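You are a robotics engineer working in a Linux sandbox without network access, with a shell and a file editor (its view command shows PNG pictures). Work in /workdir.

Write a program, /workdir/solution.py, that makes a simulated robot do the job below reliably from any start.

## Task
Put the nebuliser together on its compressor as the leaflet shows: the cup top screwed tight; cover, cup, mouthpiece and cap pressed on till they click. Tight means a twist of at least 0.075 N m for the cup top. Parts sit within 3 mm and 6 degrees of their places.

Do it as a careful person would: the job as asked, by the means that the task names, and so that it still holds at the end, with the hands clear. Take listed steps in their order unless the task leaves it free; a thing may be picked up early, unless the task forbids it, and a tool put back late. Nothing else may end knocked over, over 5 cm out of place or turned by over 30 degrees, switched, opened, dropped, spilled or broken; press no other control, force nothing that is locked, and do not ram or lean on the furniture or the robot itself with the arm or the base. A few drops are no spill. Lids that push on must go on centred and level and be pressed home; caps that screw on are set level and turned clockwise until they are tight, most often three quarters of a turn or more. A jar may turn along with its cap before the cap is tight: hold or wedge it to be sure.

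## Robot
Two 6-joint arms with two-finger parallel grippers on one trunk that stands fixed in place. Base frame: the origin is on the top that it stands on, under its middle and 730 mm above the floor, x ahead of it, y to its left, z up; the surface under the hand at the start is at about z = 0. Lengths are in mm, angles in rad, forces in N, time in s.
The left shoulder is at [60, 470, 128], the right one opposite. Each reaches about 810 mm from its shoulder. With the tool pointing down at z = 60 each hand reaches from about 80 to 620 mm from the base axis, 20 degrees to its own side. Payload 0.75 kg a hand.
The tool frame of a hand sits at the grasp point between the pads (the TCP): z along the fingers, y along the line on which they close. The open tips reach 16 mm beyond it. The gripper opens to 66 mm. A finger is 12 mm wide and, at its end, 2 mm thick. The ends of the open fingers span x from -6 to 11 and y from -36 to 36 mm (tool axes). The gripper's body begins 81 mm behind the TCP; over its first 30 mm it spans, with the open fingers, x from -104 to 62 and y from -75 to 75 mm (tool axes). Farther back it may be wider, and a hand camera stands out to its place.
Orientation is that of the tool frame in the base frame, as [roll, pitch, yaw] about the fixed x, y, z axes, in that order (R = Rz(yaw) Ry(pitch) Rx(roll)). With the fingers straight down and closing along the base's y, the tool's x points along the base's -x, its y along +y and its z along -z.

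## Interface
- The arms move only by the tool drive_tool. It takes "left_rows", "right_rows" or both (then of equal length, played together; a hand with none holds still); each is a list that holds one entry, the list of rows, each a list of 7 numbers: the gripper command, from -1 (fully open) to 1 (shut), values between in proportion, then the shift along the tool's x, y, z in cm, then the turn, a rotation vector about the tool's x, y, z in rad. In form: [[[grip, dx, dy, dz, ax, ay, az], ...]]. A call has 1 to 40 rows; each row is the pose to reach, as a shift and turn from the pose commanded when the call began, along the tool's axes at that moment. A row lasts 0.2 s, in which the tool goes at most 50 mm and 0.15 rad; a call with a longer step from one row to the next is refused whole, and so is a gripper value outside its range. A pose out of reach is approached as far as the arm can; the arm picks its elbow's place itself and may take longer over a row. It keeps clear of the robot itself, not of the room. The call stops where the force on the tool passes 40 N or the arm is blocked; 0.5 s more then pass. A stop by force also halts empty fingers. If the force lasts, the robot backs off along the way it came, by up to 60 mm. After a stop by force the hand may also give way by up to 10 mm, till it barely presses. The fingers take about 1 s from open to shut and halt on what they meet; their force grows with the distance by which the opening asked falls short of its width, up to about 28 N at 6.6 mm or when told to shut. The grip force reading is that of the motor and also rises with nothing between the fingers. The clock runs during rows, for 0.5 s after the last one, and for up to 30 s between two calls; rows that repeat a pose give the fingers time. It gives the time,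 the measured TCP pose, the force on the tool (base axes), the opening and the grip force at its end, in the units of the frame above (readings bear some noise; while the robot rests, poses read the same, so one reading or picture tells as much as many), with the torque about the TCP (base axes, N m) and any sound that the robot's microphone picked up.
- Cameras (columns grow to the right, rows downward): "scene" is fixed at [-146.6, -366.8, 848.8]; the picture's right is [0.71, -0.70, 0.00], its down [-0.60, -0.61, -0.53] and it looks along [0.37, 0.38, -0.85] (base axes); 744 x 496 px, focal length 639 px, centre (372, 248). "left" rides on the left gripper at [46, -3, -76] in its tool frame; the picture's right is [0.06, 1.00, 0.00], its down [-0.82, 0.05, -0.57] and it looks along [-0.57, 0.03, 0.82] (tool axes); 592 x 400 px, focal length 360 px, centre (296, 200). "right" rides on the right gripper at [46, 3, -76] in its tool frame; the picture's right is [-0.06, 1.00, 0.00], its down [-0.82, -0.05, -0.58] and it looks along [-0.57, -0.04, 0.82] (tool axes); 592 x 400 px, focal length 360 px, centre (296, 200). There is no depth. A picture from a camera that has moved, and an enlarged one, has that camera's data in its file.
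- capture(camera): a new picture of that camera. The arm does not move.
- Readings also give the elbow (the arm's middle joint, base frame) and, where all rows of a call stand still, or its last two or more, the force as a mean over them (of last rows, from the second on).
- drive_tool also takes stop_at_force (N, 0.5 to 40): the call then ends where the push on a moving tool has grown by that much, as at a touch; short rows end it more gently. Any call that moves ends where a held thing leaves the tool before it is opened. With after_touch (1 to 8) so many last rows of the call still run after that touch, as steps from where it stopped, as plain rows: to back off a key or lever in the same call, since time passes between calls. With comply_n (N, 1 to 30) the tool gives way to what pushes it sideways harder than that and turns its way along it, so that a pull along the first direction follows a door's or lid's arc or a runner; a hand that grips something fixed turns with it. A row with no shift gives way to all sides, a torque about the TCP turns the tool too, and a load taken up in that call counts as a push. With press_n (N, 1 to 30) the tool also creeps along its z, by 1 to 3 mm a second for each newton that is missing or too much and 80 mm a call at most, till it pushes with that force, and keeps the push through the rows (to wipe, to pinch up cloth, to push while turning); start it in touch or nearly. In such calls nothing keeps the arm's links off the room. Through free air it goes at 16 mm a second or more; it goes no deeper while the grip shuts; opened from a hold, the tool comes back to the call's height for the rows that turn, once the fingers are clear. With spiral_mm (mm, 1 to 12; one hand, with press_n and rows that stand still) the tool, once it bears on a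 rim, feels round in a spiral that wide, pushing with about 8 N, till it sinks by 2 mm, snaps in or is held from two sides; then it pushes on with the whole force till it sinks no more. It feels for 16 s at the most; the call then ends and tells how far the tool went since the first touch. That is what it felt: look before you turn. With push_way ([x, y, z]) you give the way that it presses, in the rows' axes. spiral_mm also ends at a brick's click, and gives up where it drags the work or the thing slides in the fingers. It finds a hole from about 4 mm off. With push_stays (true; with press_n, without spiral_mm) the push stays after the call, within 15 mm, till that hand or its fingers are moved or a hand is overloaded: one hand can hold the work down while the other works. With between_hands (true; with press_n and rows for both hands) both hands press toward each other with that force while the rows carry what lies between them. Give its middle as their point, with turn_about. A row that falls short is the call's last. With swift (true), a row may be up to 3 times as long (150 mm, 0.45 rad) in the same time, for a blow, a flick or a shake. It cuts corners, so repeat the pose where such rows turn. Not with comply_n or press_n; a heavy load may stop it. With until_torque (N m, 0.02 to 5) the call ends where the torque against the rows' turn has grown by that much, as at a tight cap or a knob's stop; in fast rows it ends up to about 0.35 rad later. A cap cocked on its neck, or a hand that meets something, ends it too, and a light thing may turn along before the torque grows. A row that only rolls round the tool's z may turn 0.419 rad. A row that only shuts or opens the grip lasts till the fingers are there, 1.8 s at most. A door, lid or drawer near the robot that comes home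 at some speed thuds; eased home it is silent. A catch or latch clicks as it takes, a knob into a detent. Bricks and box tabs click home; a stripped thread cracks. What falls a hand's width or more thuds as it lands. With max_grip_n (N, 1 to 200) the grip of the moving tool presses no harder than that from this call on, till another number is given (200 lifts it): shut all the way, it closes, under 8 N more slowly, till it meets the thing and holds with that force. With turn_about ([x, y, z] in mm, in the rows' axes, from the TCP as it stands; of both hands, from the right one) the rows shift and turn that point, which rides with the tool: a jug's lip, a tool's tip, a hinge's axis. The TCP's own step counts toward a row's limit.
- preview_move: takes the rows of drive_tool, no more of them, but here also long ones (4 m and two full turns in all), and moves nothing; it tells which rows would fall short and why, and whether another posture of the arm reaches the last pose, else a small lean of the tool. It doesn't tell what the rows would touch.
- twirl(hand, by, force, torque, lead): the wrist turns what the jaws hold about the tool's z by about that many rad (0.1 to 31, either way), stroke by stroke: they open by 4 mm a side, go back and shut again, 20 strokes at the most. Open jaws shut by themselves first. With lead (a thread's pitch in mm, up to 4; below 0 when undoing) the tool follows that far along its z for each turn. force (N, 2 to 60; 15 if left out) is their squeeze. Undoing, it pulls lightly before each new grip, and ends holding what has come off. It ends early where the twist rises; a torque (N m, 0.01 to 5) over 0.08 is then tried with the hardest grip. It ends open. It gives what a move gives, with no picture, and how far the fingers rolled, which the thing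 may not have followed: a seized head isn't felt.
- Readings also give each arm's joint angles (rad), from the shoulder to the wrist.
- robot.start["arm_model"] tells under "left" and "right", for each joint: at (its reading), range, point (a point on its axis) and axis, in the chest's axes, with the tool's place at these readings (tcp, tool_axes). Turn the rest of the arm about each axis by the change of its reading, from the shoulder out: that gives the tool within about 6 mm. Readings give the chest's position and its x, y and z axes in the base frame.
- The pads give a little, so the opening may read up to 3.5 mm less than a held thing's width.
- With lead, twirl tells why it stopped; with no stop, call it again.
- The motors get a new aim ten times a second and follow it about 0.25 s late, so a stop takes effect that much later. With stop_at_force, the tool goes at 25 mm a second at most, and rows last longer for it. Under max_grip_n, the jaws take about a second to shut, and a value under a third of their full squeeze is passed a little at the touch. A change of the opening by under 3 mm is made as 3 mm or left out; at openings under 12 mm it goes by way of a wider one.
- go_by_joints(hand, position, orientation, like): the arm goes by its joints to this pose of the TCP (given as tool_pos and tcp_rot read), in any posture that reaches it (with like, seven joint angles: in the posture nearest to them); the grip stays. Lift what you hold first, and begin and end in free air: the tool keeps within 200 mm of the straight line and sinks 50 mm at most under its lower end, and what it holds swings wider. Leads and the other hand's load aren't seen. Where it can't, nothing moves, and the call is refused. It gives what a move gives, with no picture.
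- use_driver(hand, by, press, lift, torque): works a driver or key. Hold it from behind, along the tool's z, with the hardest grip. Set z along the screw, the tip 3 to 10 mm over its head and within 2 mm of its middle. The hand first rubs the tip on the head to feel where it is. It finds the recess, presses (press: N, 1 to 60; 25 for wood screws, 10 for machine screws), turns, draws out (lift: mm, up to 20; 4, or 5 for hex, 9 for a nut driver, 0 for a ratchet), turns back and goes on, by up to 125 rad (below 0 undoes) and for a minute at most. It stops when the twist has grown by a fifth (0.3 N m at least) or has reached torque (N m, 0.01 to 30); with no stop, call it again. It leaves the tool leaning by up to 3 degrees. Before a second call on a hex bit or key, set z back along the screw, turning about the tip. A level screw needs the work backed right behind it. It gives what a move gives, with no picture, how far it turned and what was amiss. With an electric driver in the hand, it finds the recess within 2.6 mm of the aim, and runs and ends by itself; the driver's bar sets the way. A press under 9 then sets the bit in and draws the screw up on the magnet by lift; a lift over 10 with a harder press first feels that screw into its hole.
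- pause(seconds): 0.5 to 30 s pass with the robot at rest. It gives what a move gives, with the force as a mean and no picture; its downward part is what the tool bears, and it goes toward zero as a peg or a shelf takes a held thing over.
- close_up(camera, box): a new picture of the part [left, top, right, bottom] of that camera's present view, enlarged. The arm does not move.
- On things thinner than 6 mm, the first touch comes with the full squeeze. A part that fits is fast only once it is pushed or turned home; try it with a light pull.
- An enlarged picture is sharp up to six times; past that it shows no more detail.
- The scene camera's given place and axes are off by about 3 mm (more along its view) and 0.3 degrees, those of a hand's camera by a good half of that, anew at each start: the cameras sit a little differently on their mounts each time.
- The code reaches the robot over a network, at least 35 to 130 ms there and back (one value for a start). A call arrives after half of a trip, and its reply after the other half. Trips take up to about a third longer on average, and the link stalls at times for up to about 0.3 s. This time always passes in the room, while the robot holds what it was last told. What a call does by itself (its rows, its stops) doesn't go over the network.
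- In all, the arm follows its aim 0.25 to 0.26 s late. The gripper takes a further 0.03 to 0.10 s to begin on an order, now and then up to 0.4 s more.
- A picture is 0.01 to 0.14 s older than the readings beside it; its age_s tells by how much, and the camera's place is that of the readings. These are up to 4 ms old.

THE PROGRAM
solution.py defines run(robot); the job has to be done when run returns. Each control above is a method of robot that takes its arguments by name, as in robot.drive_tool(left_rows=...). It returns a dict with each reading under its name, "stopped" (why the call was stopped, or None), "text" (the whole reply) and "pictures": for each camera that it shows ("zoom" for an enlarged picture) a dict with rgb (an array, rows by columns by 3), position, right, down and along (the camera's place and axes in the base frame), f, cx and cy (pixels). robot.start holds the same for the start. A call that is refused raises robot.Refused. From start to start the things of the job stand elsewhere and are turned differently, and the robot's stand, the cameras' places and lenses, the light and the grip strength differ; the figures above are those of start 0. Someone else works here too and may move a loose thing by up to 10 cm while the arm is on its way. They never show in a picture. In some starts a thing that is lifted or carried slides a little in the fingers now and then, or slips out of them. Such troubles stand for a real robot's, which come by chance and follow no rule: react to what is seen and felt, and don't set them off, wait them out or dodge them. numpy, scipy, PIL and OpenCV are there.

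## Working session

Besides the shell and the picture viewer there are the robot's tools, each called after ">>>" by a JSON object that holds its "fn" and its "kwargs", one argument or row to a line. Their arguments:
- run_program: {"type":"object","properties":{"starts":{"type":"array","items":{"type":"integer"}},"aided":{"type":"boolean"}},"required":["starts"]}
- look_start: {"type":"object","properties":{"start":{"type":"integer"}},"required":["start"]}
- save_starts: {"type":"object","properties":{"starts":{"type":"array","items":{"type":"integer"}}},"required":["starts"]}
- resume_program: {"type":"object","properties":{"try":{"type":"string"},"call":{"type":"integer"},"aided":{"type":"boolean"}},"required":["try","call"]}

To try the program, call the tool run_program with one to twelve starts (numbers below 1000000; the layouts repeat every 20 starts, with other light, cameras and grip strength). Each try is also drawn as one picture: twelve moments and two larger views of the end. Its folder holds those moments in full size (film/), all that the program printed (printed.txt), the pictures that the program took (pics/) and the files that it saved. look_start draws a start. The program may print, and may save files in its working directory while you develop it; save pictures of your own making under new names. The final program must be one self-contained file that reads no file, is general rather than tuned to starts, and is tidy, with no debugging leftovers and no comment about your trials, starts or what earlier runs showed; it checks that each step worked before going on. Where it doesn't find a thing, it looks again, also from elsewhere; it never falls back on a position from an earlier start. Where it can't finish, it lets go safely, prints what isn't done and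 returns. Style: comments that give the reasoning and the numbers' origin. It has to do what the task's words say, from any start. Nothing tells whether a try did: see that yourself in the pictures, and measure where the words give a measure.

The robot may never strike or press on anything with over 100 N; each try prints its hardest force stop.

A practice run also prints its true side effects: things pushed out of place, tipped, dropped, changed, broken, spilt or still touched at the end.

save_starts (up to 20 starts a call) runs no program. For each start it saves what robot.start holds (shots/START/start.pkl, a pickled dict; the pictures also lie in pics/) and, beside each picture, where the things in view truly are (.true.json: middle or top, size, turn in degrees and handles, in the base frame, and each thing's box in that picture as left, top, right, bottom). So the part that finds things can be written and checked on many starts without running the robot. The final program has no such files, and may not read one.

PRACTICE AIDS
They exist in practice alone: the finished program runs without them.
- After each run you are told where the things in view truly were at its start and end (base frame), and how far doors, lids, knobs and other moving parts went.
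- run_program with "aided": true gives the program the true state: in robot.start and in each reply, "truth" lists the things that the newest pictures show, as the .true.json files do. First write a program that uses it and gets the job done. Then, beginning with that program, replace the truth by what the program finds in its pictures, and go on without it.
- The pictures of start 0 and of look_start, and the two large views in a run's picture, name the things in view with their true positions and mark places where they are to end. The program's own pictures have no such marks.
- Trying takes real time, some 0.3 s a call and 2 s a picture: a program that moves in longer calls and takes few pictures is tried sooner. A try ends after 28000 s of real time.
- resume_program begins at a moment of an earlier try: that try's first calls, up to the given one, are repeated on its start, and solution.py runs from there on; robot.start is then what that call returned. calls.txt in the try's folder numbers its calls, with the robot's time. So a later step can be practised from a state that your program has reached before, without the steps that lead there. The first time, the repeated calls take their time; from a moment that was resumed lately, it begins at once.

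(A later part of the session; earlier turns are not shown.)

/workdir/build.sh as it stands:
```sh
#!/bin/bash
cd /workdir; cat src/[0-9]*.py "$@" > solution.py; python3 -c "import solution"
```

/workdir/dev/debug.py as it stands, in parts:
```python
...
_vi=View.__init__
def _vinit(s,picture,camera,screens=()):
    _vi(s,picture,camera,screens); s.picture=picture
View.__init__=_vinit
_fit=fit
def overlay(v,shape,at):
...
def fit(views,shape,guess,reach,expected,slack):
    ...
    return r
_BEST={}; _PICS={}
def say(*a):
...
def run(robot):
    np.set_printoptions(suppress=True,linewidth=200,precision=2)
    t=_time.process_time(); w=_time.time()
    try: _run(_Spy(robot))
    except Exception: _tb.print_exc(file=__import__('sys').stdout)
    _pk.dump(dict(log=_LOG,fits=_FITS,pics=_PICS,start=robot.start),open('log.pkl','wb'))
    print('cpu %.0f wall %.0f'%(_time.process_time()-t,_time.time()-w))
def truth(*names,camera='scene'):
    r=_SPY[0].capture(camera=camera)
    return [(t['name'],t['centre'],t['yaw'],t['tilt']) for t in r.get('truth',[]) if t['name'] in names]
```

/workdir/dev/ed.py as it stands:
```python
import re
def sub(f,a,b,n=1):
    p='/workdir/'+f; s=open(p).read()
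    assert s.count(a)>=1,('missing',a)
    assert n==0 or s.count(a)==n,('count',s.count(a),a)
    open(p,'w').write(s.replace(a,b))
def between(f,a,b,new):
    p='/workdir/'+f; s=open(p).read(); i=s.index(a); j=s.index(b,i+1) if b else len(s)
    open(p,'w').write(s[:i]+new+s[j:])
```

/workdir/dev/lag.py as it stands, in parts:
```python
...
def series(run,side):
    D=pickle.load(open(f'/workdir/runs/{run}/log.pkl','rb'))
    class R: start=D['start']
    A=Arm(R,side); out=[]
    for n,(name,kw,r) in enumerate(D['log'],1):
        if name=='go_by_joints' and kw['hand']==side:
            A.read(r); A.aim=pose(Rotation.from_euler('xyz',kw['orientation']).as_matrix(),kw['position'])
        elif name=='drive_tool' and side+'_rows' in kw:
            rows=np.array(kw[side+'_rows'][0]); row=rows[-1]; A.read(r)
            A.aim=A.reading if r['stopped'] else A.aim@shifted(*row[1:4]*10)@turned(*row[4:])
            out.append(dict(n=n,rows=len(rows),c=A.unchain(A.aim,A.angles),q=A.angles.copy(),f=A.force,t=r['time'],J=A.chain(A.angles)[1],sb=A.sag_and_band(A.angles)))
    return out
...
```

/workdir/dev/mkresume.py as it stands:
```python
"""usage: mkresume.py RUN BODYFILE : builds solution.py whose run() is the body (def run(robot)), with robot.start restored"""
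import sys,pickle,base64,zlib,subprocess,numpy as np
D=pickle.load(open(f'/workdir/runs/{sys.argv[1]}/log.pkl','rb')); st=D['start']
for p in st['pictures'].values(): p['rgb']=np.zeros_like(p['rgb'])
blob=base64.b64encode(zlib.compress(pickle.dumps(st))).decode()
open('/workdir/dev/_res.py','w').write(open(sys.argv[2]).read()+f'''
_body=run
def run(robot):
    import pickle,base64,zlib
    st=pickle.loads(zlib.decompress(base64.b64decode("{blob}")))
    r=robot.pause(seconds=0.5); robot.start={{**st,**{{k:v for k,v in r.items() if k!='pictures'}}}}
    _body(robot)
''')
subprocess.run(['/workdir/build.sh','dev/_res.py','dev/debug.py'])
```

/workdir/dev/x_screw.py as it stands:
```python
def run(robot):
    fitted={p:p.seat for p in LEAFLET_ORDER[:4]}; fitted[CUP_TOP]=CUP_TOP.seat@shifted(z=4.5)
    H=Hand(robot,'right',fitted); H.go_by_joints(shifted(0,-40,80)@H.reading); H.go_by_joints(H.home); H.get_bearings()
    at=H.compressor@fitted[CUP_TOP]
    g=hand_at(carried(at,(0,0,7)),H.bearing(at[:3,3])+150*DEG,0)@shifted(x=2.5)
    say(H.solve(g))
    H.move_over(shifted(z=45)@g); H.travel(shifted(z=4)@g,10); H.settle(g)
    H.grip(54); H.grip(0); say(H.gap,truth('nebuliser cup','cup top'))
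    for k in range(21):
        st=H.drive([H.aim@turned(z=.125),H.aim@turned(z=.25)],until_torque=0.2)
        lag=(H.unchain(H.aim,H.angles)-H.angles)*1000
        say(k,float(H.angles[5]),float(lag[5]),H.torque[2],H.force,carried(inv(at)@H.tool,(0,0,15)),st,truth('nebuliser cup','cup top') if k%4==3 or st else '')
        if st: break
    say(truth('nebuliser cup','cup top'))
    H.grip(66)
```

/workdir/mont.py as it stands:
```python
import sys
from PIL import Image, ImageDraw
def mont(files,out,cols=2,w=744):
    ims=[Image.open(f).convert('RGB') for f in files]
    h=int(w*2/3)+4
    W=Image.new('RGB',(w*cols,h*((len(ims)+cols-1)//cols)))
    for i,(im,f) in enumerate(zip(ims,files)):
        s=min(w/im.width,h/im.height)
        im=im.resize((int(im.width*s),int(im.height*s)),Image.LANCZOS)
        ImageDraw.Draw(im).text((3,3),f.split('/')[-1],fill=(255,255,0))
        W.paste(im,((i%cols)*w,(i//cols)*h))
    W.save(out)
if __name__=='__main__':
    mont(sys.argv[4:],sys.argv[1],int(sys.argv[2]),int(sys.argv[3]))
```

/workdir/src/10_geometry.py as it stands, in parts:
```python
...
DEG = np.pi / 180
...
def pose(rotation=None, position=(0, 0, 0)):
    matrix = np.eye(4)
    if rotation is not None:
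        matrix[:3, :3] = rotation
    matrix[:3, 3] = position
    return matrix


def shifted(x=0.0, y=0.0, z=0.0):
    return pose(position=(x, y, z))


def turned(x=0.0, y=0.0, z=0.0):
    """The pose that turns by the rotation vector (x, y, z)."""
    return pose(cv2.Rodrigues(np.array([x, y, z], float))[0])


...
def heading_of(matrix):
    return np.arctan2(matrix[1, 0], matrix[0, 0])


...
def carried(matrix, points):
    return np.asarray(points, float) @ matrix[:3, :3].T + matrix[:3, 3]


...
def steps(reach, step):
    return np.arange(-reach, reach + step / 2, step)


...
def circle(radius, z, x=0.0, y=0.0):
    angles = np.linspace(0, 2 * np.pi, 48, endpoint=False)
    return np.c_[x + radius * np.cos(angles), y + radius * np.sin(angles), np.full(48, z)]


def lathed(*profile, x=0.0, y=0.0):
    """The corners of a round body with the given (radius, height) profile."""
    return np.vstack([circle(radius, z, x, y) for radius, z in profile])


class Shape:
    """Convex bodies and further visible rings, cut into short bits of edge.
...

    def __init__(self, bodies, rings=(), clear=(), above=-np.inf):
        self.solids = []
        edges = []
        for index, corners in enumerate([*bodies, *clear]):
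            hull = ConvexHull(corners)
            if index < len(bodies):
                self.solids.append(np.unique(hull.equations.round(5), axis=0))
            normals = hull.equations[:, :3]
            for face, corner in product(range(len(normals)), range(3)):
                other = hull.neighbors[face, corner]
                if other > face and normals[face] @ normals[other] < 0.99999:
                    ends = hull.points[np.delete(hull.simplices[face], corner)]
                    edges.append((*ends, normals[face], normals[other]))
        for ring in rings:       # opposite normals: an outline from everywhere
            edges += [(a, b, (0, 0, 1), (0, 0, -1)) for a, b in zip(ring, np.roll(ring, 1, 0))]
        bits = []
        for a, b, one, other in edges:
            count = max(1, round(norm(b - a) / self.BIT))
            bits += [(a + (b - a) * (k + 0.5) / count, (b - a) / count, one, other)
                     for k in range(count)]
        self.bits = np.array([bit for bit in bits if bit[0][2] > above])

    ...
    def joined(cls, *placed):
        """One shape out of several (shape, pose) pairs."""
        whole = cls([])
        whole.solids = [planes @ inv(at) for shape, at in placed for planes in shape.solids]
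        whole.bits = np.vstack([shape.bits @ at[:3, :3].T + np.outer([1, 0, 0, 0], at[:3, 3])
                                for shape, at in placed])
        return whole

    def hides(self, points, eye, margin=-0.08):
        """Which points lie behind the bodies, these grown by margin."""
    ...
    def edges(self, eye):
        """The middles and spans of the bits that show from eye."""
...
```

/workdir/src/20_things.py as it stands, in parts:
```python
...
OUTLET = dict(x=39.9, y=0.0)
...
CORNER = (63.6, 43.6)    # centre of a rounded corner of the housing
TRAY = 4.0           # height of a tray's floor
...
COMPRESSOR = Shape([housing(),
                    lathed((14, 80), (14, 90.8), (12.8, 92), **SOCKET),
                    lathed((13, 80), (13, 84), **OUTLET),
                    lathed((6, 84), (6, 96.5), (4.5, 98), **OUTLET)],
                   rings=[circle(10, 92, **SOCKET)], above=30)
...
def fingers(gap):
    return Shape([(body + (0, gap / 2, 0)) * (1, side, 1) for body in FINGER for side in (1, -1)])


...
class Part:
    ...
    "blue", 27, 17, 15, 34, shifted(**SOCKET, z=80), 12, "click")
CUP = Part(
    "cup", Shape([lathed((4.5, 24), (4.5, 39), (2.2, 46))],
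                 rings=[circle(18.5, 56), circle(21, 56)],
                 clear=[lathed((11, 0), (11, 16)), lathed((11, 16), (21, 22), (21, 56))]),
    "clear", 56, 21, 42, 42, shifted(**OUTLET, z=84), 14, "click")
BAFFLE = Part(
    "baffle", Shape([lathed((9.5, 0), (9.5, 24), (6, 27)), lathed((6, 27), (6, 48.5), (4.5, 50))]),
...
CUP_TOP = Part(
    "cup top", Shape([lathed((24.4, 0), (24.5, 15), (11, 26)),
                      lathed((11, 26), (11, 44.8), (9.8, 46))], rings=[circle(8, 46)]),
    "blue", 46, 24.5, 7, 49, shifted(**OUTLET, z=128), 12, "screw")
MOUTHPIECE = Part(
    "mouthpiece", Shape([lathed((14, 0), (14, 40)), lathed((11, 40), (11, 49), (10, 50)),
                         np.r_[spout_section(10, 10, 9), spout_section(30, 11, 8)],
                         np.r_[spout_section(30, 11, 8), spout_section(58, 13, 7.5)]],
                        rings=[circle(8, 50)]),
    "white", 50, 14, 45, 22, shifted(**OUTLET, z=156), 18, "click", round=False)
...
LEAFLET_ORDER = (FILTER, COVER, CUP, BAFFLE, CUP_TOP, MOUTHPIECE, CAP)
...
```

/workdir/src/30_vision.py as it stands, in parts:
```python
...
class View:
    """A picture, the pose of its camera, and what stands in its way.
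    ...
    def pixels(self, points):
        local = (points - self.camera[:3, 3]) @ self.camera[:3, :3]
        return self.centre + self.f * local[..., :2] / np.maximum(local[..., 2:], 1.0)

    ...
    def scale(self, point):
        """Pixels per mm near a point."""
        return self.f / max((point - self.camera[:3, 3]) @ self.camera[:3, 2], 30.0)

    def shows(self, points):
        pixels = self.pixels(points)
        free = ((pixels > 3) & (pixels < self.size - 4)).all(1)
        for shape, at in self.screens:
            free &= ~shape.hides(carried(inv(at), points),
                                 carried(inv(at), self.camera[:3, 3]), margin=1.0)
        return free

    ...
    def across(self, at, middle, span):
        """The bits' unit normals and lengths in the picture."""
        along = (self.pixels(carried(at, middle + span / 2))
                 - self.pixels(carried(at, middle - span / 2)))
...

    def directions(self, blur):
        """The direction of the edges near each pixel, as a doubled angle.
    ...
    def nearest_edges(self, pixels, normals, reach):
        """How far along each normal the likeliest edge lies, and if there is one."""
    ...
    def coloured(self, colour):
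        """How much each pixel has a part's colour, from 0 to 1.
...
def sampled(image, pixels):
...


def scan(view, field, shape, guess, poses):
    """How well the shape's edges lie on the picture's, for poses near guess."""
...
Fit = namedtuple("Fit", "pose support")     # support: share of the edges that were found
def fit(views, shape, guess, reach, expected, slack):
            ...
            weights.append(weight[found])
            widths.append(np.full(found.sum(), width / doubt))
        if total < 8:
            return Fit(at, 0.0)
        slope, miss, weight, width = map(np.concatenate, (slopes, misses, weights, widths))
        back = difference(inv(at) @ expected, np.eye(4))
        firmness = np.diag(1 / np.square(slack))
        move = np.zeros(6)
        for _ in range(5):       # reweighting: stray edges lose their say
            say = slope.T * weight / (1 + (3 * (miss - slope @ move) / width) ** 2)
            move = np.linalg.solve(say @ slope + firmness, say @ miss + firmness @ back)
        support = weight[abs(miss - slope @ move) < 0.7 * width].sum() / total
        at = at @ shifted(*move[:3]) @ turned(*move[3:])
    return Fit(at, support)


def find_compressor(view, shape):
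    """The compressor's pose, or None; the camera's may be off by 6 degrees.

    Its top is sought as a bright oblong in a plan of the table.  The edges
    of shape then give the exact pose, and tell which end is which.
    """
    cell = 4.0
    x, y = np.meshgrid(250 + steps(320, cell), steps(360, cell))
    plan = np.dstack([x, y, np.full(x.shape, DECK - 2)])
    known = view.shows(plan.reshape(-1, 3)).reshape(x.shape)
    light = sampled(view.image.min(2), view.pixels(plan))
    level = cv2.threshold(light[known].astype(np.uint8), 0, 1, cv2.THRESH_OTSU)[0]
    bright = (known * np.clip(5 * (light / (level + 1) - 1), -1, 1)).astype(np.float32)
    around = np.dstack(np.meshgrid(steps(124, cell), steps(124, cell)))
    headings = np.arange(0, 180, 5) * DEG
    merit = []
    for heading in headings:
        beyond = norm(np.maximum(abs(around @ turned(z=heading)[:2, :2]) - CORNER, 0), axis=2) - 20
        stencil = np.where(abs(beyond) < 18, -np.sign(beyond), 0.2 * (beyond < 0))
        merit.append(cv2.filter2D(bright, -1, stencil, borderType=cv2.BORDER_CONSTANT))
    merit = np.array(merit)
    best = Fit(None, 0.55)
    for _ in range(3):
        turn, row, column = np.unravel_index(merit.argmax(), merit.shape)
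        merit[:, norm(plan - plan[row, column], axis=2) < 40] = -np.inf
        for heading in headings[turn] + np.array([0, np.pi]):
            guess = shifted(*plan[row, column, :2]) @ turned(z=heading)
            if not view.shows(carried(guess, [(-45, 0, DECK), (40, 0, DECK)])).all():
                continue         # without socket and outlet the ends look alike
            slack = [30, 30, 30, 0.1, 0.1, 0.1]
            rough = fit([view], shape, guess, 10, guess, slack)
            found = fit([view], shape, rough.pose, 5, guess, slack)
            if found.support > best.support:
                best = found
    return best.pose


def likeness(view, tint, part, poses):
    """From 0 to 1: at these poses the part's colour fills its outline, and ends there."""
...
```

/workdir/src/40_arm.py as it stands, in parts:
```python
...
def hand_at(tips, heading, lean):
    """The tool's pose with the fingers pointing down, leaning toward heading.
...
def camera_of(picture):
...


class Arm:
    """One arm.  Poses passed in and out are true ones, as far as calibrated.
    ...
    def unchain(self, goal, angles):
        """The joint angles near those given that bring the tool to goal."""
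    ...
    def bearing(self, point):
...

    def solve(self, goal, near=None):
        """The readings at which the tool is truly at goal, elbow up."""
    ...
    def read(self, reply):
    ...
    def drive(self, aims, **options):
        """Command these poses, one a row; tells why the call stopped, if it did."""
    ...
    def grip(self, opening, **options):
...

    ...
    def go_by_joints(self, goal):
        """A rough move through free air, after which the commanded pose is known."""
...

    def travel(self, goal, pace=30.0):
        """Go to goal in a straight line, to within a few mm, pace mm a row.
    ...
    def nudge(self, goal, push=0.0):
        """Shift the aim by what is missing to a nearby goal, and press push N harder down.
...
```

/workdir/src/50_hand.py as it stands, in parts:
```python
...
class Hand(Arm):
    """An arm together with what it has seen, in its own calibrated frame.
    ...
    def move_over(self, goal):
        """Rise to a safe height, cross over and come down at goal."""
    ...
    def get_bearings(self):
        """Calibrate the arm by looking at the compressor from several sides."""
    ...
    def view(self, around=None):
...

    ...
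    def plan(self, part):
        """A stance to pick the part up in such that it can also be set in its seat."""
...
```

```bash
cd /workdir && python3 - <<'E'
import sys; sys.path.insert(0,'/workdir/dev')
from ed import *
between('src/20_things.py','CUP = Part(','BAFFLE = Part(','''CUP = Part(
    "cup", Shape([lathed((11, 0), (11, 17)), lathed((11, 17), (21, 24), (21, 56))],
                 rings=[circle(18.5, 56)] + [circle(21, mark) for mark in (30, 35, 40)]),
    "clear", 56, 21, 42, 42, shifted(**OUTLET, z=84), 14, "click")
''')
sub('src/10_geometry.py','def __init__(self, bodies, rings=(), clear=(), above=-np.inf):','def __init__(self, bodies, rings=(), above=-np.inf):')
sub('src/10_geometry.py','''        for index, corners in enumerate([*bodies, *clear]):
            hull = ConvexHull(corners)
            if index < len(bodies):
                self.solids.append(np.unique(hull.equations.round(5), axis=0))
''','''        for corners in bodies:
            hull = ConvexHull(corners)
            self.solids.append(np.unique(hull.equations.round(5), axis=0))
''')
E
cat > dev/off.py <<'E'
import sys,pickle,glob,time
exec(''.join(open(f).read() for f in sorted(glob.glob('/workdir/src/[0-9]*.py'))))
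np.set_printoptions(suppress=True,precision=2,linewidth=200)
def say(*a): pass
PARTS={p.name.replace(' ',''):p for p in LEAFLET_ORDER}
_D={}
def load(run):
    if run not in _D: _D.clear(); _D[run]=pickle.load(open(f'/workdir/runs/{run}/log.pkl','rb'))
    return _D[run]
def mkview(D,v):
    n,cam,scr=v; p=dict(D['pics'][n]); p['rgb']=cv2.imdecode(p['rgb'],1); S=[]
    for sol,a in scr: s=Shape([]); s.solids=sol; S.append((s,a))
    V=View(p,cam,S); V.picture=p; V.n=n; return V
def getfit(run,n,name=None):
    D=load(run); f=[f for f in D['fits'] if f['views'][-1][0]==n and name in(None,f['name'])][-1]; return mkview(D,f['views'][-1]),f
def overlay(v,shape,at,k=1.5):
    im=cv2.resize(v.picture['rgb'],None,fx=k,fy=k,interpolation=cv2.INTER_CUBIC)
    for p in (v.pixels(carried(at,v.edges(shape,at)[0]))+.5)*k-.5:
        cv2.circle(im,tuple(np.round(p*8).astype(int)),7,(255,0,0),-1,cv2.LINE_AA,3)
    return im
def save(ims,cols=3):
    ims=list(ims)
    while len(ims)%cols: ims.append(np.zeros_like(ims[0]))
    cv2.imwrite('/workdir/pics/m.png',np.vstack([np.hstack(ims[i:i+cols]) for i in range(0,len(ims),cols)])[:,:,::-1])
E
cat > dev/dims.py <<'E'
exec(open('/workdir/dev/off.py').read())
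def refine(name,runs):
    p=PARTS[name]; rows=[]; keys={}; nv=0; stat={}; sup=[]
    for run in runs:
        D=load(run)
        for f in D['fits']:
            if f['name']!=name or D['pics'][f['views'][-1][0]]['f']<420: continue
            v=mkview(D,f['views'][-1]); r=fit([v],p.shape,f['pose'],1.5,f['pose'],[2,2,2,.02,.02,.02]); at=r.pose; sup.append(r.support)
            if r.support<.55: continue
            mid,span=v.edges(p.shape,at); pts=carried(at,mid); px=v.pixels(pts); nr,L=v.across(at,mid,span); sc=v.scale(pts.mean(0))
            off,ok=v.nearest_edges(px,nr,.8*sc)
            pull=np.stack([((v.pixels(pts+.01*a)-px)*nr).sum(1) for a in at[:3,:3].T],1)/.01/sc
            for m,s,u,o,k,l in zip(mid,span,pull,off/sc,ok,L/sc):
                rad=norm(m[:2]); ring=abs(s[2])<1e-6
                if rad>p.radius+.5: continue
                key=('ring',round(rad,1),round(m[2],1)) if ring else ('side',round(rad*2)/2 if norm(s[:2])<.05 else -1,0)
                stat.setdefault(key,[]).append(k and abs(o)<.7)
                if k and abs(o)<.7: rows.append((nv,np.r_[u,np.cross(m,u)],keys.setdefault(key,len(keys)),(u[:2]@m[:2]/rad,u[2]*ring),o,l))
            nv+=1
    A=np.zeros((len(rows),6*nv+2*len(keys))); b=np.array([r[4] for r in rows]); l=np.array([r[5] for r in rows])
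    for i,(k,j,g,d,o,_) in enumerate(rows): A[i,6*k:6*k+6]=j; A[i,6*nv+2*g:6*nv+2*g+2]=d
    pr=np.r_[np.tile([1,1,1,.01,.01,.01],nv),np.ravel([(.03 if k[0]=='side' and k[1]>=p.radius-.1 else .7,.02 if k[2] in(0,p.height) else .7) for k in keys])]; x=np.zeros(len(pr))
    for _ in range(10):
        w=l/2/(1+((b-A@x)/.15)**2)/.15**2; x=np.linalg.solve((A.T*w)@A+np.diag(pr**-2.),(A.T*w)@b)
    print(name,nv,'views; support',np.array(sup),'res',np.median(abs(b-A@x)).round(3))
    for k in sorted(keys): print('   ',k[0],float(k[1]),float(k[2]),x[6*nv+2*keys[k]:][:2],'found %.2f of %d'%(np.mean(stat[k]),len(stat[k])))
for name in sys.argv[1].split(','): refine(name,sys.argv[2:])
E
python3 dev/dims.py airfilter,filtercover,cup,baffle,cuptop 011_start0 012_start0
python3 - <<'E'
exec(open('/workdir/dev/off.py').read())
v,f=getfit('012_start0',295); t=v.coloured('white')
at=shifted(231+1.5,-282-.5,4)@turned(z=-110*DEG)@shifted(y=22)
r=fit([v],MOUTHPIECE.shape,at,3,at,[5,5,1,.003,.003,.1]); print(r.support,likeness(v,t,MOUTHPIECE,r.pose[None]),scan(v,v.directions(2.7),MOUTHPIECE.shape,r.pose,r.pose[None]))
E
```

```text
airfilter 12 views; support [0.97 0.96 0.96 0.79 0.67 0.6  0.98 0.97 0.96 0.79 0.32 0.92 0.6 ] res 0.024
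    ring 8.5 22.0 [0.04 0.  ] found 0.95 of 542
    ring 9.5 1.0 [0.   0.03] found 0.66 of 262
    ring 9.5 21.0 [-0.03 -0.02] found 0.98 of 436
    side -1.0 0.0 [0.06 0.  ] found 0.43 of 14
    side 9.5 0.0 [0. 0.] found 0.95 of 154
filtercover 14 views; support [0.93 0.69 0.95 0.92 0.19 0.92 0.97 0.93 0.94 0.96 0.92 0.95 0.98 0.98 0.99] res 0.044
    ring 16.0 27.0 [ 0.03 -0.01] found 0.97 of 672
    ring 16.9 0.0 [-0.1   0.01] found 0.98 of 284
    ring 17.0 26.0 [0.   0.01] found 0.96 of 477
    side -1.0 0.0 [0.01 0.  ] found 1.00 of 26
    side 17.0 0.0 [0.03 0.  ] found 0.98 of 274
cup 12 views; support [0.72 0.81 0.84 0.85 0.71 0.85 0.84 0.87 0.79 0.83 0.84 0.71] res 0.097
    ring 11.0 0.0 [-0.19  0.01] found 1.00 of 73
    ring 11.0 17.0 [-0.25 -0.17] found 0.85 of 27
    ring 18.5 56.0 [0.07 0.16] found 0.93 of 576
    ring 21.0 24.0 [-0.14 -0.21] found 1.00 of 231
    ring 21.0 30.0 [ 0.08 -0.08] found 1.00 of 243
    ring 21.0 35.0 [ 0.11 -0.05] found 1.00 of 243
    ring 21.0 40.0 [ 0.11 -0.03] found 1.00 of 238
    ring 21.0 56.0 [ 0.09 -0.17] found 0.98 of 559
    side -1.0 0.0 [0.17 0.  ] found 0.83 of 12
    side 11.0 0.0 [-0.04  0.  ] found 1.00 of 24
    side 21.0 0.0 [0.03 0.  ] found 0.99 of 381
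baffle 7 views; support [0.92 0.8  0.97 0.99 0.94 0.99 0.94] res 0.051
    ring 4.5 50.0 [0. 0.] found 1.00 of 336
    ring 6.0 27.0 [-0.11  0.01] found 0.95 of 336
    ring 6.0 48.5 [-0.02 -0.02] found 0.93 of 252
    ring 9.5 0.0 [-0.05 -0.  ] found 0.99 of 156
    ring 9.5 24.0 [ 0.05 -0.06] found 0.96 of 226
    side -1.0 0.0 [0.06 0.  ] found 1.00 of 9
    side 6.0 0.0 [-0.05  0.  ] found 1.00 of 94
    side 9.5 0.0 [-0.02  0.  ] found 1.00 of 168
cuptop 7 views; support [0.87 0.84 0.93 0.9  0.96 0.93 0.94] res 0.05
    ring 8.0 46.0 [ 0.09 -0.01] found 1.00 of 336
    ring 9.8 46.0 [0.05 0.01] found 0.96 of 336
    ring 11.0 26.0 [-0.13  0.04] found 0.89 of 315
    ring 11.0 44.8 [0.01 0.02] found 0.87 of 234
    ring 24.4 0.0 [-0.08  0.01] found 1.00 of 256
    ring 24.5 15.0 [ 0.07 -0.02] found 1.00 of 472
    side -1.0 0.0 [0.07 0.  ] found 1.00 of 38
    side 11.0 0.0 [0. 0.] found 1.00 of 126
    side 24.5 0.0 [0.02 0.  ] found 1.00 of 111
0.8082495169776195 [0.] [0.63]
```

```bash
cd /workdir && python3 - <<'E'
import sys; sys.path.insert(0,'/workdir/dev')
from ed import *
between('src/30_vision.py','def likeness(','','''def likeness(view, tint, part, at):
    """From 0 to 1: at this pose the part's colour fills its outline, and ends there."""
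    eye = carried(inv(at), view.camera[:3, 3])
    middle = part.shape.bits[:, 0].mean(0)
    across = np.linalg.svd((eye - middle)[None])[2][1:]
    plane = middle + np.array(list(product(steps(50, 3), repeat=2))) @ across
    behind = eye + 2 * (plane - eye)
    behind = behind[view.shows(carried(at, plane))]
    inside, near, far = (part.shape.hides(behind, eye, margin) for margin in (-0.5, 2, 7))
    if not inside.any() or not (far & ~near).any():
        return 0.0
    tints = sampled(tint, view.pixels(carried(at, behind))[None])[0]
    return tints[inside].mean() - (part.colour != "clear") * tints[far & ~near].mean()


def find_part(view, part, around, reach):
    """The likeliest Fit of a part that stands within reach mm of a point, or None."""
    step, tile = 2.5, 40.0
    scale = view.scale(np.r_[around[:2], TRAY])
    field = view.directions(max(2.0, step * scale))
    tint = view.coloured(part.colour)
    haze = cv2.GaussianBlur(tint, (0, 0), 0.6 * part.radius * scale)
    grid = np.array([shifted(x, y) for x, y in product(steps(tile / 2, step), repeat=2)])
    spins = [turned(z=heading * DEG) for heading in ([0] if part.round else range(0, 360, 8))]
    trials = []
    for x, y in product(steps(tile * round(reach / tile), tile), repeat=2):
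        places = shifted(around[0] + x, around[1] + y, TRAY) @ grid
        middles = places[:, :3, 3] + (0, 0, part.height / 2)
        places = places[view.shows(middles) & (sampled(haze, view.pixels(middles)[None])[0] > 0.15)]
        for spin in spins if len(places) else []:
            merit = scan(view, field, part.shape, places.mean(0) @ spin, places @ spin)
            trials.append((merit.max(), places[merit.argmax()] @ spin))
    trials.sort(key=lambda trial: -trial[0])
    for merit, guess in trials[:8]:
        found = fit([view], part.shape, guess, step, guess, [5, 5, 1, 0.003, 0.003, 0.1])
        if merit > 0.2 and found.support > 0.55 and likeness(view, tint, part, found.pose) > 0.2:
            return found
    return None


''')
E
python3 - <<'E'
exec(open('/workdir/dev/off.py').read())
for n in (34,295):
  v,f=getfit('012_start0',n)
  for p in LEAFLET_ORDER:
    t=time.time(); r=find_part(v,p,np.array([250,230 if n==34 else -230,0]),200); print(p.name,r and (r.pose[:3,3],round(r.support,2),likeness(v,v.coloured(p.colour),p,r.pose),scan(v,v.directions(2.7),p.shape,r.pose,r.pose[None])),round(time.time()-t,1))
E
python3 dev/mkresume.py 012_start0 dev/x_screw.py
```

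```text
air filter (array([238.17, 137.63,   3.92]), np.float64(0.96), np.float32(0.6347729), array([0.74])) 0.4
filter cover (array([239.26, 221.37,   4.37]), np.float64(0.88), np.float32(0.8997783), array([0.77])) 0.3
cup (array([336.46, 146.05,   2.43]), np.float64(0.82), np.float32(1.0), array([0.49])) 0.6
baffle (array([335.43, 226.55,   3.85]), np.float64(0.9), np.float32(0.9141748), array([0.6])) 0.3
cup top None 0.5
mouthpiece None 6.5
valve cap None 0.2
air filter None 0.6
filter cover None 0.5
cup None 1.2
baffle None 0.3
cup top (array([ 298.76, -217.91,    2.04]), np.float64(0.89), np.float32(0.9532248), array([0.77])) 0.5
mouthpiece (array([ 252.87, -290.81,    2.23]), np.float64(0.81), np.float32(0.8213407), array([0.63])) 12.1
valve cap (array([ 203.4 , -174.63,    3.38]), np.float64(0.86), np.float32(0.98866004), array([0.87])) 0.4
```

>>> {"fn": "resume_program", "kwargs": {
  "try": "012_start0",
  "call": 343,
  "aided": true
}}

```text
start 0: the program ran to its end; ended at 419 s after 17 calls; force stops 0; side effects: none; picture: runs/014_start0/film.png
truly, at the start (base frame, mm): nebuliser compressor middle [207.0, -10.0, 49.0], turned -5.0 degrees; air filter middle [243.0, 144.0, 15.0], turned -87.0 degrees; baffle middle [338.0, 235.0, 29.0], turned -87.0 degrees; filter cover middle [242.0, 228.0, 18.0], turned -87.0 degrees; nebuliser cup middle [340.0, 155.0, 32.0], turned -87.0 degrees; cup top middle [297.0, -217.0, 27.0], turned -110.0 degrees; mouthpiece middle [231.0, -282.0, 29.0], turned -110.0 degrees; valve cap middle [201.0, -174.0, 12.0], turned -105.0 degrees; nebuliser leaflet middle [518.0, -62.0, 133.0], turned -89.0 degrees; filter tray middle [292.0, 188.0, 7.0], turned -87.0 degrees; mouthpiece tray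 middle [238.0, -238.0, 7.0], turned -110.0 degrees
truly, at the end (base frame, mm): nebuliser compressor middle [207.0, -10.0, 49.0], turned -5.0 degrees; filter cover middle [163.0, -1.0, 94.0], turned -113.0 degrees; nebuliser cup middle [247.0, -14.0, 112.0], turned -97.0 degrees; cup top middle [247.0, -14.0, 156.0], turned -121.0 degrees; valve cap middle [201.0, -174.0, 12.0], turned -105.0 degrees; filter tray middle [293.0, 189.0, 7.0], turned -87.0 degrees; mouthpiece tray middle [238.0, -238.0, 7.0], turned -110.0 degrees; nebuliser leaflet middle [518.0, -62.0, 133.0], turned -89.0 degrees
Traceback (most recent call last):
  File "solution.py", line 1184, in run
    try: _run(_Spy(robot))
         ~~~~^^^^^^^^^^^^^
  File "solution.py", line 1137, in run
    _body(robot)
    ~~~~~^^^^^^^
  File "solution.py", line 1118, in run
    H=Hand(robot,'right',fitted); H.go_by_joints(shifted(0,-40,80)@H.reading); H.go_by_joints(H.home); H.get_bearings()
                                                                                                       ~~~~~~~~~~~~~~^^
  File "solution.py", line 855, in get_bearings
    view = self.seek_compressor()
  File "solution.py", line 851, in seek_compressor
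    raise Trouble("the compressor is not to be seen")
<run_path>.Trouble: the compressor is not to be seen
cpu 5 wall 20
```

```bash
cd /workdir/runs/014_start0 && ls; python3 ../../mont.py ../../pics/m.png 3 560 $(ls o*.jpg | head -3)
```

```text
calls.txt
film
film.png
log.pkl
o0007_comp.jpg
o0017_comp.jpg
pics
printed.txt
solution.py
```

View /workdir/pics/m.png

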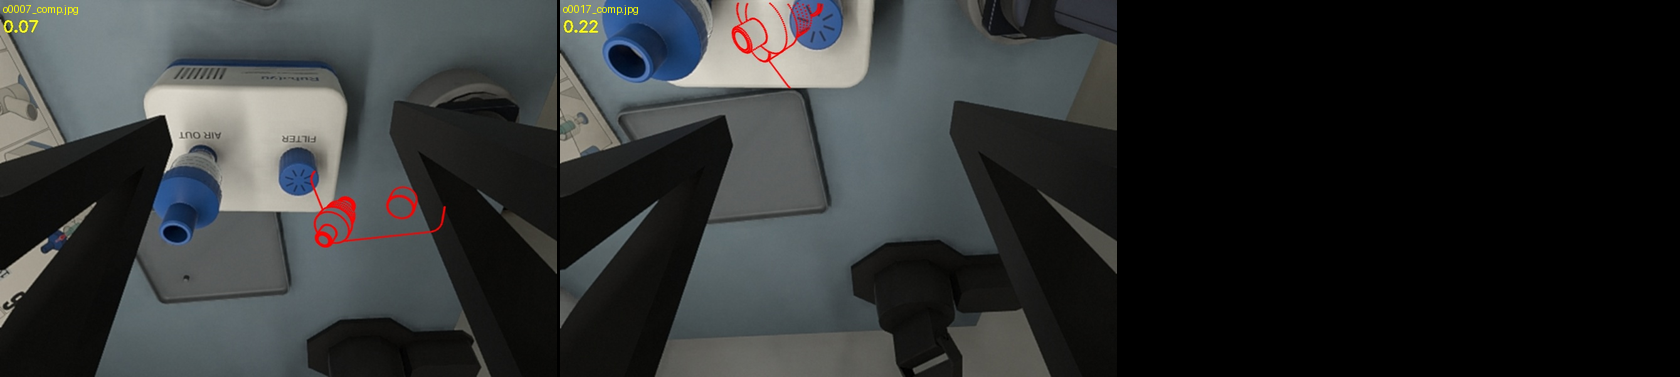

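```bash
cd /workdir && python3 - <<'E'
import sys; sys.path.insert(0,'/workdir/dev')
from ed import *
between('src/30_vision.py','    known = view.shows(plan','    best = Fit(None, 0.55)','''    known = view.shows(plan.reshape(-1, 3)).reshape(x.shape).astype(np.uint8)
    light = np.log(sampled(view.image.min(2), view.pixels(plan)) + 20)
    # Every clear step in brightness counts alike.  Summed over an area, the
    # convergence of these steps tells how much of its border leads up to it.
    rise = np.array(np.gradient(cv2.GaussianBlur(light, (0, 0), 1.0)))
    rise *= cv2.erode(known, np.ones((5, 5))) / (norm(rise, axis=0) + 0.08)
    inflow = -np.gradient(rise[0], axis=0) - np.gradient(rise[1], axis=1)
    around = np.dstack(np.meshgrid(steps(104, cell), steps(104, cell)))
    headings = np.arange(0, 180, 4) * DEG
    merit = []
    for heading in headings:
        out = norm(np.maximum(abs(around @ turned(z=heading)[:2, :2]) - CORNER, 0), axis=2)
        merit.append(cv2.filter2D(inflow, -1, 1.0 * (out < 20), borderType=cv2.BORDER_CONSTANT))
    merit = np.array(merit)
''')
sub('src/30_vision.py','''    for _ in range(3):
        turn, row''','''    for _ in range(5):
        turn, row''')
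sub('src/30_vision.py','''                best = found
    return best.pose''','''                best = found
        if best.support > 0.7:
            break
    return best.pose''')
sub('dev/debug.py','''    _vi(s,picture,camera,screens); s.picture=picture
''','''    _vi(s,picture,camera,screens); s.picture=picture
    if 'n' in picture: _VIEWS[picture['n']]=(camera,s.screens); _PICS[picture['n']]={**picture,'rgb':cv2.imencode('.png',picture['rgb'])[1]}
''')
sub('dev/debug.py','_BEST={}; ','_VIEWS={}; _BEST={}; ')
sub('dev/debug.py','pics=_PICS,','pics=_PICS,views={n:(n,c,[(s.solids,a) for s,a in S]) for n,(c,S) in _VIEWS.items()},')
E
python3 - <<'E'
exec(open('/workdir/dev/off.py').read())
sh=Shape.joined((COMPRESSOR,np.eye(4)),*[(p.shape,p.seat) for p in LEAFLET_ORDER[:4]],(CUP_TOP.shape,CUP_TOP.seat@shifted(z=4.5)))
import json
D=load('014_start0')
class R: start=D['start']
A=Arm(R,'right'); files=sorted(glob.glob('/workdir/runs/014_start0/pics/*_right.png'))
for f in files[-7:]:
    j=json.load(open(f[:-4]+'.json')); 
    if f==files[-7]: print(j)
    p=dict(j); p['rgb']=cv2.imread(f)[:,:,::-1]
    try: cam=camera_of(p)
    except Exception as e: print(e); break
    v=View(p,cam,[(fingers(66),cam@inv(A.mount))]); t=time.time(); c=find_compressor(v,sh); print(f[-14:],None if c is None else (c[:3,3],heading_of(c)/DEG,fit([v],sh,c,1,c,[9]*6).support),time.time()-t)
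E
python3 dev/t_comp.py | sed 's/np.float64//g' | grep -c "left (\|right ("
```

```text
22Traceback (most recent call last):
  File "<stdin>", line 6, in <module>
  File "<string>", line 536, in __init__
KeyError: 'right'
```

```bash
cd /workdir && cat runs/014_start0/pics/000_right.json; python3 - <<'E'
exec(open('/workdir/dev/off.py').read())
sh=Shape.joined((COMPRESSOR,np.eye(4)),*[(p.shape,p.seat) for p in LEAFLET_ORDER[:4]],(CUP_TOP.shape,CUP_TOP.seat@shifted(z=4.5)))
v,f=getfit('014_start0',7); c=find_compressor(v,sh); print(None if c is None else (c[:3,3],heading_of(c)/DEG,fit([v],sh,c,1,c,[9]*6).support))
E
sed -i 's/,start=robot.start),open/,start=_SPY[0].start),open/' dev/debug.py; python3 dev/mkresume.py 012_start0 dev/x_screw.py
```

```text
Nonecat: runs/014_start0/pics/000_right.json: No such file or directory
```

>>> {"fn": "resume_program", "kwargs": {
  "try": "012_start0",
  "call": 343,
  "aided": true
}}

```text
start 0: the program ran to its end; ended at 428 s after 17 calls; force stops 0; side effects: none; picture: runs/015_start0/film.png
truly, at the start (base frame, mm): nebuliser compressor middle [207.0, -10.0, 49.0], turned -5.0 degrees; air filter middle [243.0, 144.0, 15.0], turned -87.0 degrees; baffle middle [338.0, 235.0, 29.0], turned -87.0 degrees; filter cover middle [242.0, 228.0, 18.0], turned -87.0 degrees; nebuliser cup middle [340.0, 155.0, 32.0], turned -87.0 degrees; cup top middle [297.0, -217.0, 27.0], turned -110.0 degrees; mouthpiece middle [231.0, -282.0, 29.0], turned -110.0 degrees; valve cap middle [201.0, -174.0, 12.0], turned -105.0 degrees; nebuliser leaflet middle [518.0, -62.0, 133.0], turned -89.0 degrees; filter tray middle [292.0, 188.0, 7.0], turned -87.0 degrees; mouthpiece tray middle [238.0, -238.0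, 7.0], turned -110.0 degrees
truly, at the end (base frame, mm): nebuliser compressor middle [207.0, -10.0, 49.0], turned -5.0 degrees; filter cover middle [163.0, -1.0, 94.0], turned -113.0 degrees; nebuliser cup middle [247.0, -14.0, 112.0], turned -97.0 degrees; cup top middle [247.0, -14.0, 156.0], turned -121.0 degrees; valve cap middle [201.0, -174.0, 12.0], turned -105.0 degrees; filter tray middle [293.0, 189.0, 7.0], turned -87.0 degrees; mouthpiece tray middle [238.0, -238.0, 7.0], turned -110.0 degrees; nebuliser leaflet middle [518.0, -62.0, 133.0], turned -89.0 degrees
Traceback (most recent call last):
  File "solution.py", line 1189, in run
    try: _run(_Spy(robot))
         ~~~~^^^^^^^^^^^^^
  File "solution.py", line 1141, in run
    _body(robot)
    ~~~~~^^^^^^^
  File "solution.py", line 1122, in run
    H=Hand(robot,'right',fitted); H.go_by_joints(shifted(0,-40,80)@H.reading); H.go_by_joints(H.home); H.get_bearings()
                                                                                                       ~~~~~~~~~~~~~~^^
  File "solution.py", line 859, in get_bearings
    view = self.seek_compressor()
  File "solution.py", line 855, in seek_compressor
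    raise Trouble("the compressor is not to be seen")
<run_path>.Trouble: the compressor is not to be seen
cpu 16 wall 37
```

```bash
cd /workdir && python3 - <<'E'
import sys; sys.path.insert(0,'/workdir/dev')
from ed import *
sub('dev/mkresume.py',"r=robot.pause(seconds=0.5); robot.start={{**st,**{{k:v for k,v in r.items() if k!='pictures'}}}}","robot.pause(seconds=0.5); robot.start=st")
sub('dev/x_screw.py',"H=Hand(robot,'right',fitted); ","H=Hand(robot,'right',fitted); H.read(robot.last); ")
E
python3 dev/mkresume.py 012_start0 dev/x_screw.py
```

```text
(no output)
```

>>> {"fn": "resume_program", "kwargs": {
  "try": "012_start0",
  "call": 343,
  "aided": true
}}

```text
start 0: the program ran to its end; ended at 463 s after 59 calls; force stops 0; side effects: none; picture: runs/016_start0/film.png
truly, at the start (base frame, mm): nebuliser compressor middle [207.0, -10.0, 49.0], turned -5.0 degrees; air filter middle [243.0, 144.0, 15.0], turned -87.0 degrees; baffle middle [338.0, 235.0, 29.0], turned -87.0 degrees; filter cover middle [242.0, 228.0, 18.0], turned -87.0 degrees; nebuliser cup middle [340.0, 155.0, 32.0], turned -87.0 degrees; cup top middle [297.0, -217.0, 27.0], turned -110.0 degrees; mouthpiece middle [231.0, -282.0, 29.0], turned -110.0 degrees; valve cap middle [201.0, -174.0, 12.0], turned -105.0 degrees; nebuliser leaflet middle [518.0, -62.0, 133.0], turned -89.0 degrees; filter tray middle [292.0, 188.0, 7.0], turned -87.0 degrees; mouthpiece tray middle [238.0, -238.0, 7.0], turned -110.0 degrees
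truly, at the end (base frame, mm): nebuliser compressor middle [207.0, -10.0, 49.0], turned -6.0 degrees; filter cover middle [163.0, -1.0, 94.0], turned -113.0 degrees; nebuliser cup middle [247.0, -14.0, 112.0], turned -97.0 degrees; cup top middle [247.0, -14.0, 155.0], turned -62.0 degrees; mouthpiece middle [231.0, -282.0, 29.0], turned -110.0 degrees; valve cap middle [201.0, -174.0, 12.0], turned -105.0 degrees; filter tray middle [293.0, 189.0, 7.0], turned -87.0 degrees; mouthpiece tray middle [238.0, -238.0, 7.0], turned -110.0 degrees; nebuliser leaflet middle [518.0, -62.0, 133.0], turned -89.0 degrees
[7] cal 0.85 0.65
[9] cal 0.86 0.96
[11] cal 0.8 1.29
[13] cal 0.84 1.33
[15] cal 0.86 1.28
[17] cal 0.86 1.33
[17] errors [ 0.   -0.26  0.9   0.09 -1.33  1.51 -0.07 -0.24 -0.  ] [-0.69  1.01 -1.85] [208.44 -10.56   0.  ] -5.45
[17] [ 1.18  0.49  1.11 -0.    1.56 -2.65]
[31] 47.5 [('nebuliser cup', [247.0, -14.0, 112.0], -97.0, 0), ('cup top', [247.0, -14.0, 156.0], -121.0, 0)]
[32] 0 -2.4 1.63 0.01 [-1.7 -3.7  0.2] [-0.61 -0.81  6.52] None 
[33] 1 -2.15 4.21 0.03 [-0.1 -0.9 -4.3] [-0.37  0.    8.74] None 
[34] 2 -1.9 5.73 0.01 [ 1.4  3.7 -2.3] [-0.36 -0.01  8.74] None 
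[36] 3 -1.65 4.92 -0.02 [ 0.8  4.3 -1.2] [-0.36 -0.    8.74] None [('nebuliser cup', [247.0, -14.0, 112.0], -97.0, 0), ('cup top', [247.0, -14.0, 158.0], -178.0, 0)]
[37] 4 -1.4 0.04 0.0 [-0.5  0.7 -2.5] [-0.38  0.09  8.74] None 
[38] 5 -1.15 8.7 0.03 [ 1.3  4.2 -0.8] [-0.37  0.08  8.73] None 
[39] 6 -0.9 6.05 -0.02 [ 1.9  5.7 -1.5] [-0.38  0.09  8.73] None 
[41] 7 -0.65 2.93 -0.01 [ 1.   4.4 -1.5] [-0.37  0.12  8.74] None [('nebuliser cup', [247.0, -14.0, 112.0], -97.0, 0), ('cup top', [246.0, -14.0, 158.0], 125.0, 0)]
[42] 8 -0.4 6.68 0.01 [ 2.2  4.3 -0.7] [-0.36  0.11  8.74] None 
[43] 9 -0.15 7.07 -0.02 [ 1.6  4.2 -1.9] [-0.17  0.23  8.74] None 
[44] 10 0.1 8.3 0.0 [ 4.8 10.4  0.5] [0.24 1.45 9.07] None 
[46] 11 0.35 4.82 0.01 [ 2.9  4.8 -2.2] [0.46 0.85 8.45] None [('nebuliser cup', [247.0, -14.0, 112.0], -97.0, 0), ('cup top', [247.0, -14.0, 158.0], 67.0, 1)]
[47] 12 0.6 4.9 -0.02 [-2.1 -6.8 -6.7] [-0.23  0.25  8.74] None 
[48] 13 0.85 2.97 -0.01 [ 2.2  4.7 -2.1] [0.6  0.23 9.04] None 
[49] 14 1.1 3.92 0.01 [ 4.6 10.   0.4] [0.91 0.68 9.06] None 
[51] 15 1.35 3.04 0.02 [ 9.1 19.   4.2] [0.73 0.24 7.35] None [('nebuliser cup', [247.0, -14.0, 112.0], -97.0, 0), ('cup top', [247.0, -14.0, 157.0], 10.0, 1)]
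[52] 16 1.6 7.01 0.09 [ 1.4  2.3 -7.1] [ 0.43 -0.13  6.74] None 
[53] 17 1.84 10.8 0.05 [ -2.6  -6.3 -11.3] [ 0.13 -0.27  6.73] None 
[54] 18 2.09 10.34 0.01 [ -2.6  -7.2 -11.9] [-0.06 -0.4   6.73] None 
[56] 19 2.35 7.44 0.03 [ -1.4  -2.6 -10.4] [-0.27 -0.53  6.63] None [('nebuliser cup', [246.0, -14.0, 112.0], -97.0, 0), ('cup top', [246.0, -14.0, 156.0], -47.0, 0)]
[57] 20 2.59 8.9 0.04 [-0.7 -2.2 -9.9] [-0.58 -0.57  6.62] None 
[58] [('nebuliser cup', [246.0, -14.0, 113.0], -97.0, 0), ('cup top', [246.0, -14.0, 156.0], -62.0, 0)]
cpu 7 wall 72
```

```bash
cd /workdir && cat > dev/x_screw.py <<'E'
def run(robot):
    fitted={p:p.seat for p in LEAFLET_ORDER[:4]}; fitted[CUP_TOP]=CUP_TOP.seat@shifted(z=4.5)
    H=Hand(robot,'right',fitted); H.read(robot.last); H.go_by_joints(shifted(0,-40,80)@H.reading); H.go_by_joints(H.home); H.get_bearings()
    at=H.compressor@fitted[CUP_TOP]
    g=hand_at(carried(at,(0,0,6)),H.bearing(at[:3,3])+150*DEG,0)@shifted(x=2.5)
    H.move_over(shifted(z=45)@g)
    T=lambda:[(t[1][2],t[2]) for t in truth('nebuliser compressor','nebuliser cup','cup top')]
    def show(k,st,tr):
        lag=(H.unchain(H.aim,H.angles)-H.angles)*1000
        say(k,float(H.angles[5]),float(lag[5]),H.torque[2],H.force[2],carried(inv(at)@H.tool,(0,0,15)),st or '',T() if tr else ''); return lag[5]
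    for stroke in range(4):
        H.travel(shifted(z=12)@g,10); H.travel(shifted(z=5)@g,10); H.nudge(shifted(z=1.5)@g); H.nudge(shifted(z=-1)@g)
        H.grip(54); H.grip(0); H.nudge(H.tool,push=3); say(H.gap,robot.last['right_finger_force'])
        for k in range(21):
            st=H.drive([H.aim@turned(z=.05*i) for i in range(1,6)],until_torque=0.12)
            if st or k%3==2: show(k,st,True)
            if st: break
        if st: break
        H.grip(66)
    for k in range(16):
        st=H.drive([H.aim@turned(z=.02)]*3); show(k,st,True)
    H.grip(66); say(T())
E
python3 dev/mkresume.py 012_start0 dev/x_screw.py
```

```text
(no output)
```

>>> {"fn": "resume_program", "kwargs": {
  "try": "012_start0",
  "call": 343,
  "aided": true
}}

```text
start 0: the program ran to its end; ended at 546 s after 123 calls; force stops 0; side effects: none; picture: runs/017_start0/film.png
truly, at the start (base frame, mm): nebuliser compressor middle [207.0, -10.0, 49.0], turned -5.0 degrees; air filter middle [243.0, 144.0, 15.0], turned -87.0 degrees; baffle middle [338.0, 235.0, 29.0], turned -87.0 degrees; filter cover middle [242.0, 228.0, 18.0], turned -87.0 degrees; nebuliser cup middle [340.0, 155.0, 32.0], turned -87.0 degrees; cup top middle [297.0, -217.0, 27.0], turned -110.0 degrees; mouthpiece middle [231.0, -282.0, 29.0], turned -110.0 degrees; valve cap middle [201.0, -174.0, 12.0], turned -105.0 degrees; nebuliser leaflet middle [518.0, -62.0, 133.0], turned -89.0 degrees; filter tray middle [292.0, 188.0, 7.0], turned -87.0 degrees; mouthpiece tray middle [238.0, -238.0, 7.0], turned -110.0 degrees
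truly, at the end (base frame, mm): nebuliser compressor middle [207.0, -10.0, 49.0], turned -6.0 degrees; filter cover middle [163.0, -1.0, 94.0], turned -113.0 degrees; nebuliser cup middle [247.0, -14.0, 112.0], turned -97.0 degrees; cup top middle [247.0, -14.0, 151.0], turned 60.0 degrees; mouthpiece middle [231.0, -282.0, 29.0], turned -110.0 degrees; valve cap middle [201.0, -174.0, 12.0], turned -105.0 degrees; filter tray middle [293.0, 189.0, 7.0], turned -87.0 degrees; mouthpiece tray middle [238.0, -238.0, 7.0], turned -110.0 degrees; nebuliser leaflet middle [518.0, -62.0, 133.0], turned -89.0 degrees
 -0.3 [-0.39 -0.83 -0.7 ]  [(49.0, -5.0), (112.0, -97.0), (153.0, -67.0)]
[66] 46.8 27.9
[70] 2 -1.91 10.11 0.05 4.4 [-0.22  0.13  3.33]  [(49.0, -5.0), (112.0, -97.0), (153.0, -109.0)]
[74] 5 -1.15 7.02 0.01 4.9 [-0.21  0.    3.02]  [(49.0, -5.0), (112.0, -97.0), (153.0, -152.0)]
[78] 8 -0.4 9.08 0.04 2.8 [-0.43 -0.14  2.11]  [(49.0, -5.0), (112.0, -97.0), (152.0, 165.0)]
[82] 11 0.35 7.01 0.04 9.0 [-0.43 -0.18  1.9 ]  [(49.0, -5.0), (112.0, -97.0), (152.0, 121.0)]
[86] 14 1.09 13.9 0.08 7.9 [-0.46 -0.06  1.51]  [(49.0, -5.0), (112.0, -97.0), (151.0, 79.0)]
   !! 88 drive_tool ['stopped in row 5 (right hand): the torque grew by the amount asked; the commanded pose is now the measured one']
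[89] 16 1.43 -0.0 -0.04 -1.4 [-0.22 -0.37  1.2 ] stopped in row 5 (right hand): the torque grew by the amount asked; the commanded pose is now the measured one [(49.0, -5.0), (112.0, -97.0), (151.0, 60.0)]
[91] 0 1.43 19.01 0.07 -2.5 [-0.22 -0.37  1.2 ]  [(49.0, -5.0), (112.0, -97.0), (151.0, 60.0)]
[93] 1 1.43 37.09 0.25 -3.2 [-0.22 -0.35  1.21]  [(49.0, -5.0), (112.0, -97.0), (151.0, 60.0)]
[95] 2 1.43 57.08 0.51 1.8 [-0.22 -0.35  1.21]  [(49.0, -5.0), (112.0, -97.0), (151.0, 60.0)]
[97] 3 1.43 75.1 0.65 -1.7 [-0.22 -0.35  1.21]  [(49.0, -5.0), (112.0, -97.0), (151.0, 60.0)]
[99] 4 1.44 89.91 0.8 -0.8 [-0.33 -0.38  1.2 ]  [(49.0, -5.0), (112.0, -97.0), (151.0, 60.0)]
[101] 5 1.46 89.5 0.83 -4.5 [-0.71 -0.42  1.3 ]  [(49.0, -5.0), (112.0, -97.0), (151.0, 60.0)]
[103] 6 1.48 85.43 0.75 -4.1 [-1.34 -0.3   1.3 ]  [(49.0, -5.0), (112.0, -97.0), (151.0, 60.0)]
[105] 7 1.49 96.13 0.82 1.2 [-1.33 -0.29  1.3 ]  [(49.0, -5.0), (112.0, -97.0), (151.0, 60.0)]
[107] 8 1.53 79.38 0.68 -4.6 [-1.87 -0.04  1.3 ]  [(49.0, -5.0), (112.0, -97.0), (151.0, 60.0)]
[109] 9 1.55 75.69 0.69 -0.1 [-2.37  0.12  1.3 ]  [(49.0, -5.0), (112.0, -97.0), (151.0, 60.0)]
[111] 10 1.57 78.36 0.64 -0.2 [-2.6   0.29  1.4 ]  [(49.0, -5.0), (112.0, -97.0), (151.0, 60.0)]
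[113] 11 1.59 73.49 0.63 2.0 [-3.13  0.56  1.4 ]  [(49.0, -5.0), (112.0, -97.0), (151.0, 60.0)]
[115] 12 1.62 71.46 0.59 1.7 [-3.82  0.58  1.2 ]  [(49.0, -6.0), (112.0, -97.0), (151.0, 60.0)]
[117] 13 1.69 20.28 0.15 3.7 [-4.97  1.75  1.12]  [(49.0, -6.0), (112.0, -97.0), (151.0, 60.0)]
[119] 14 1.7 27.78 0.2 -2.9 [-5.22  1.95  1.12]  [(49.0, -6.0), (112.0, -97.0), (151.0, 60.0)]
[121] 15 1.72 31.05 0.24 -5.9 [-5.42  2.02  1.12]  [(49.0, -6.0), (112.0, -97.0), (151.0, 60.0)]
[123] [(49.0, -6.0), (112.0, -97.0), (151.0, 60.0)]
cpu 7 wall 220
```

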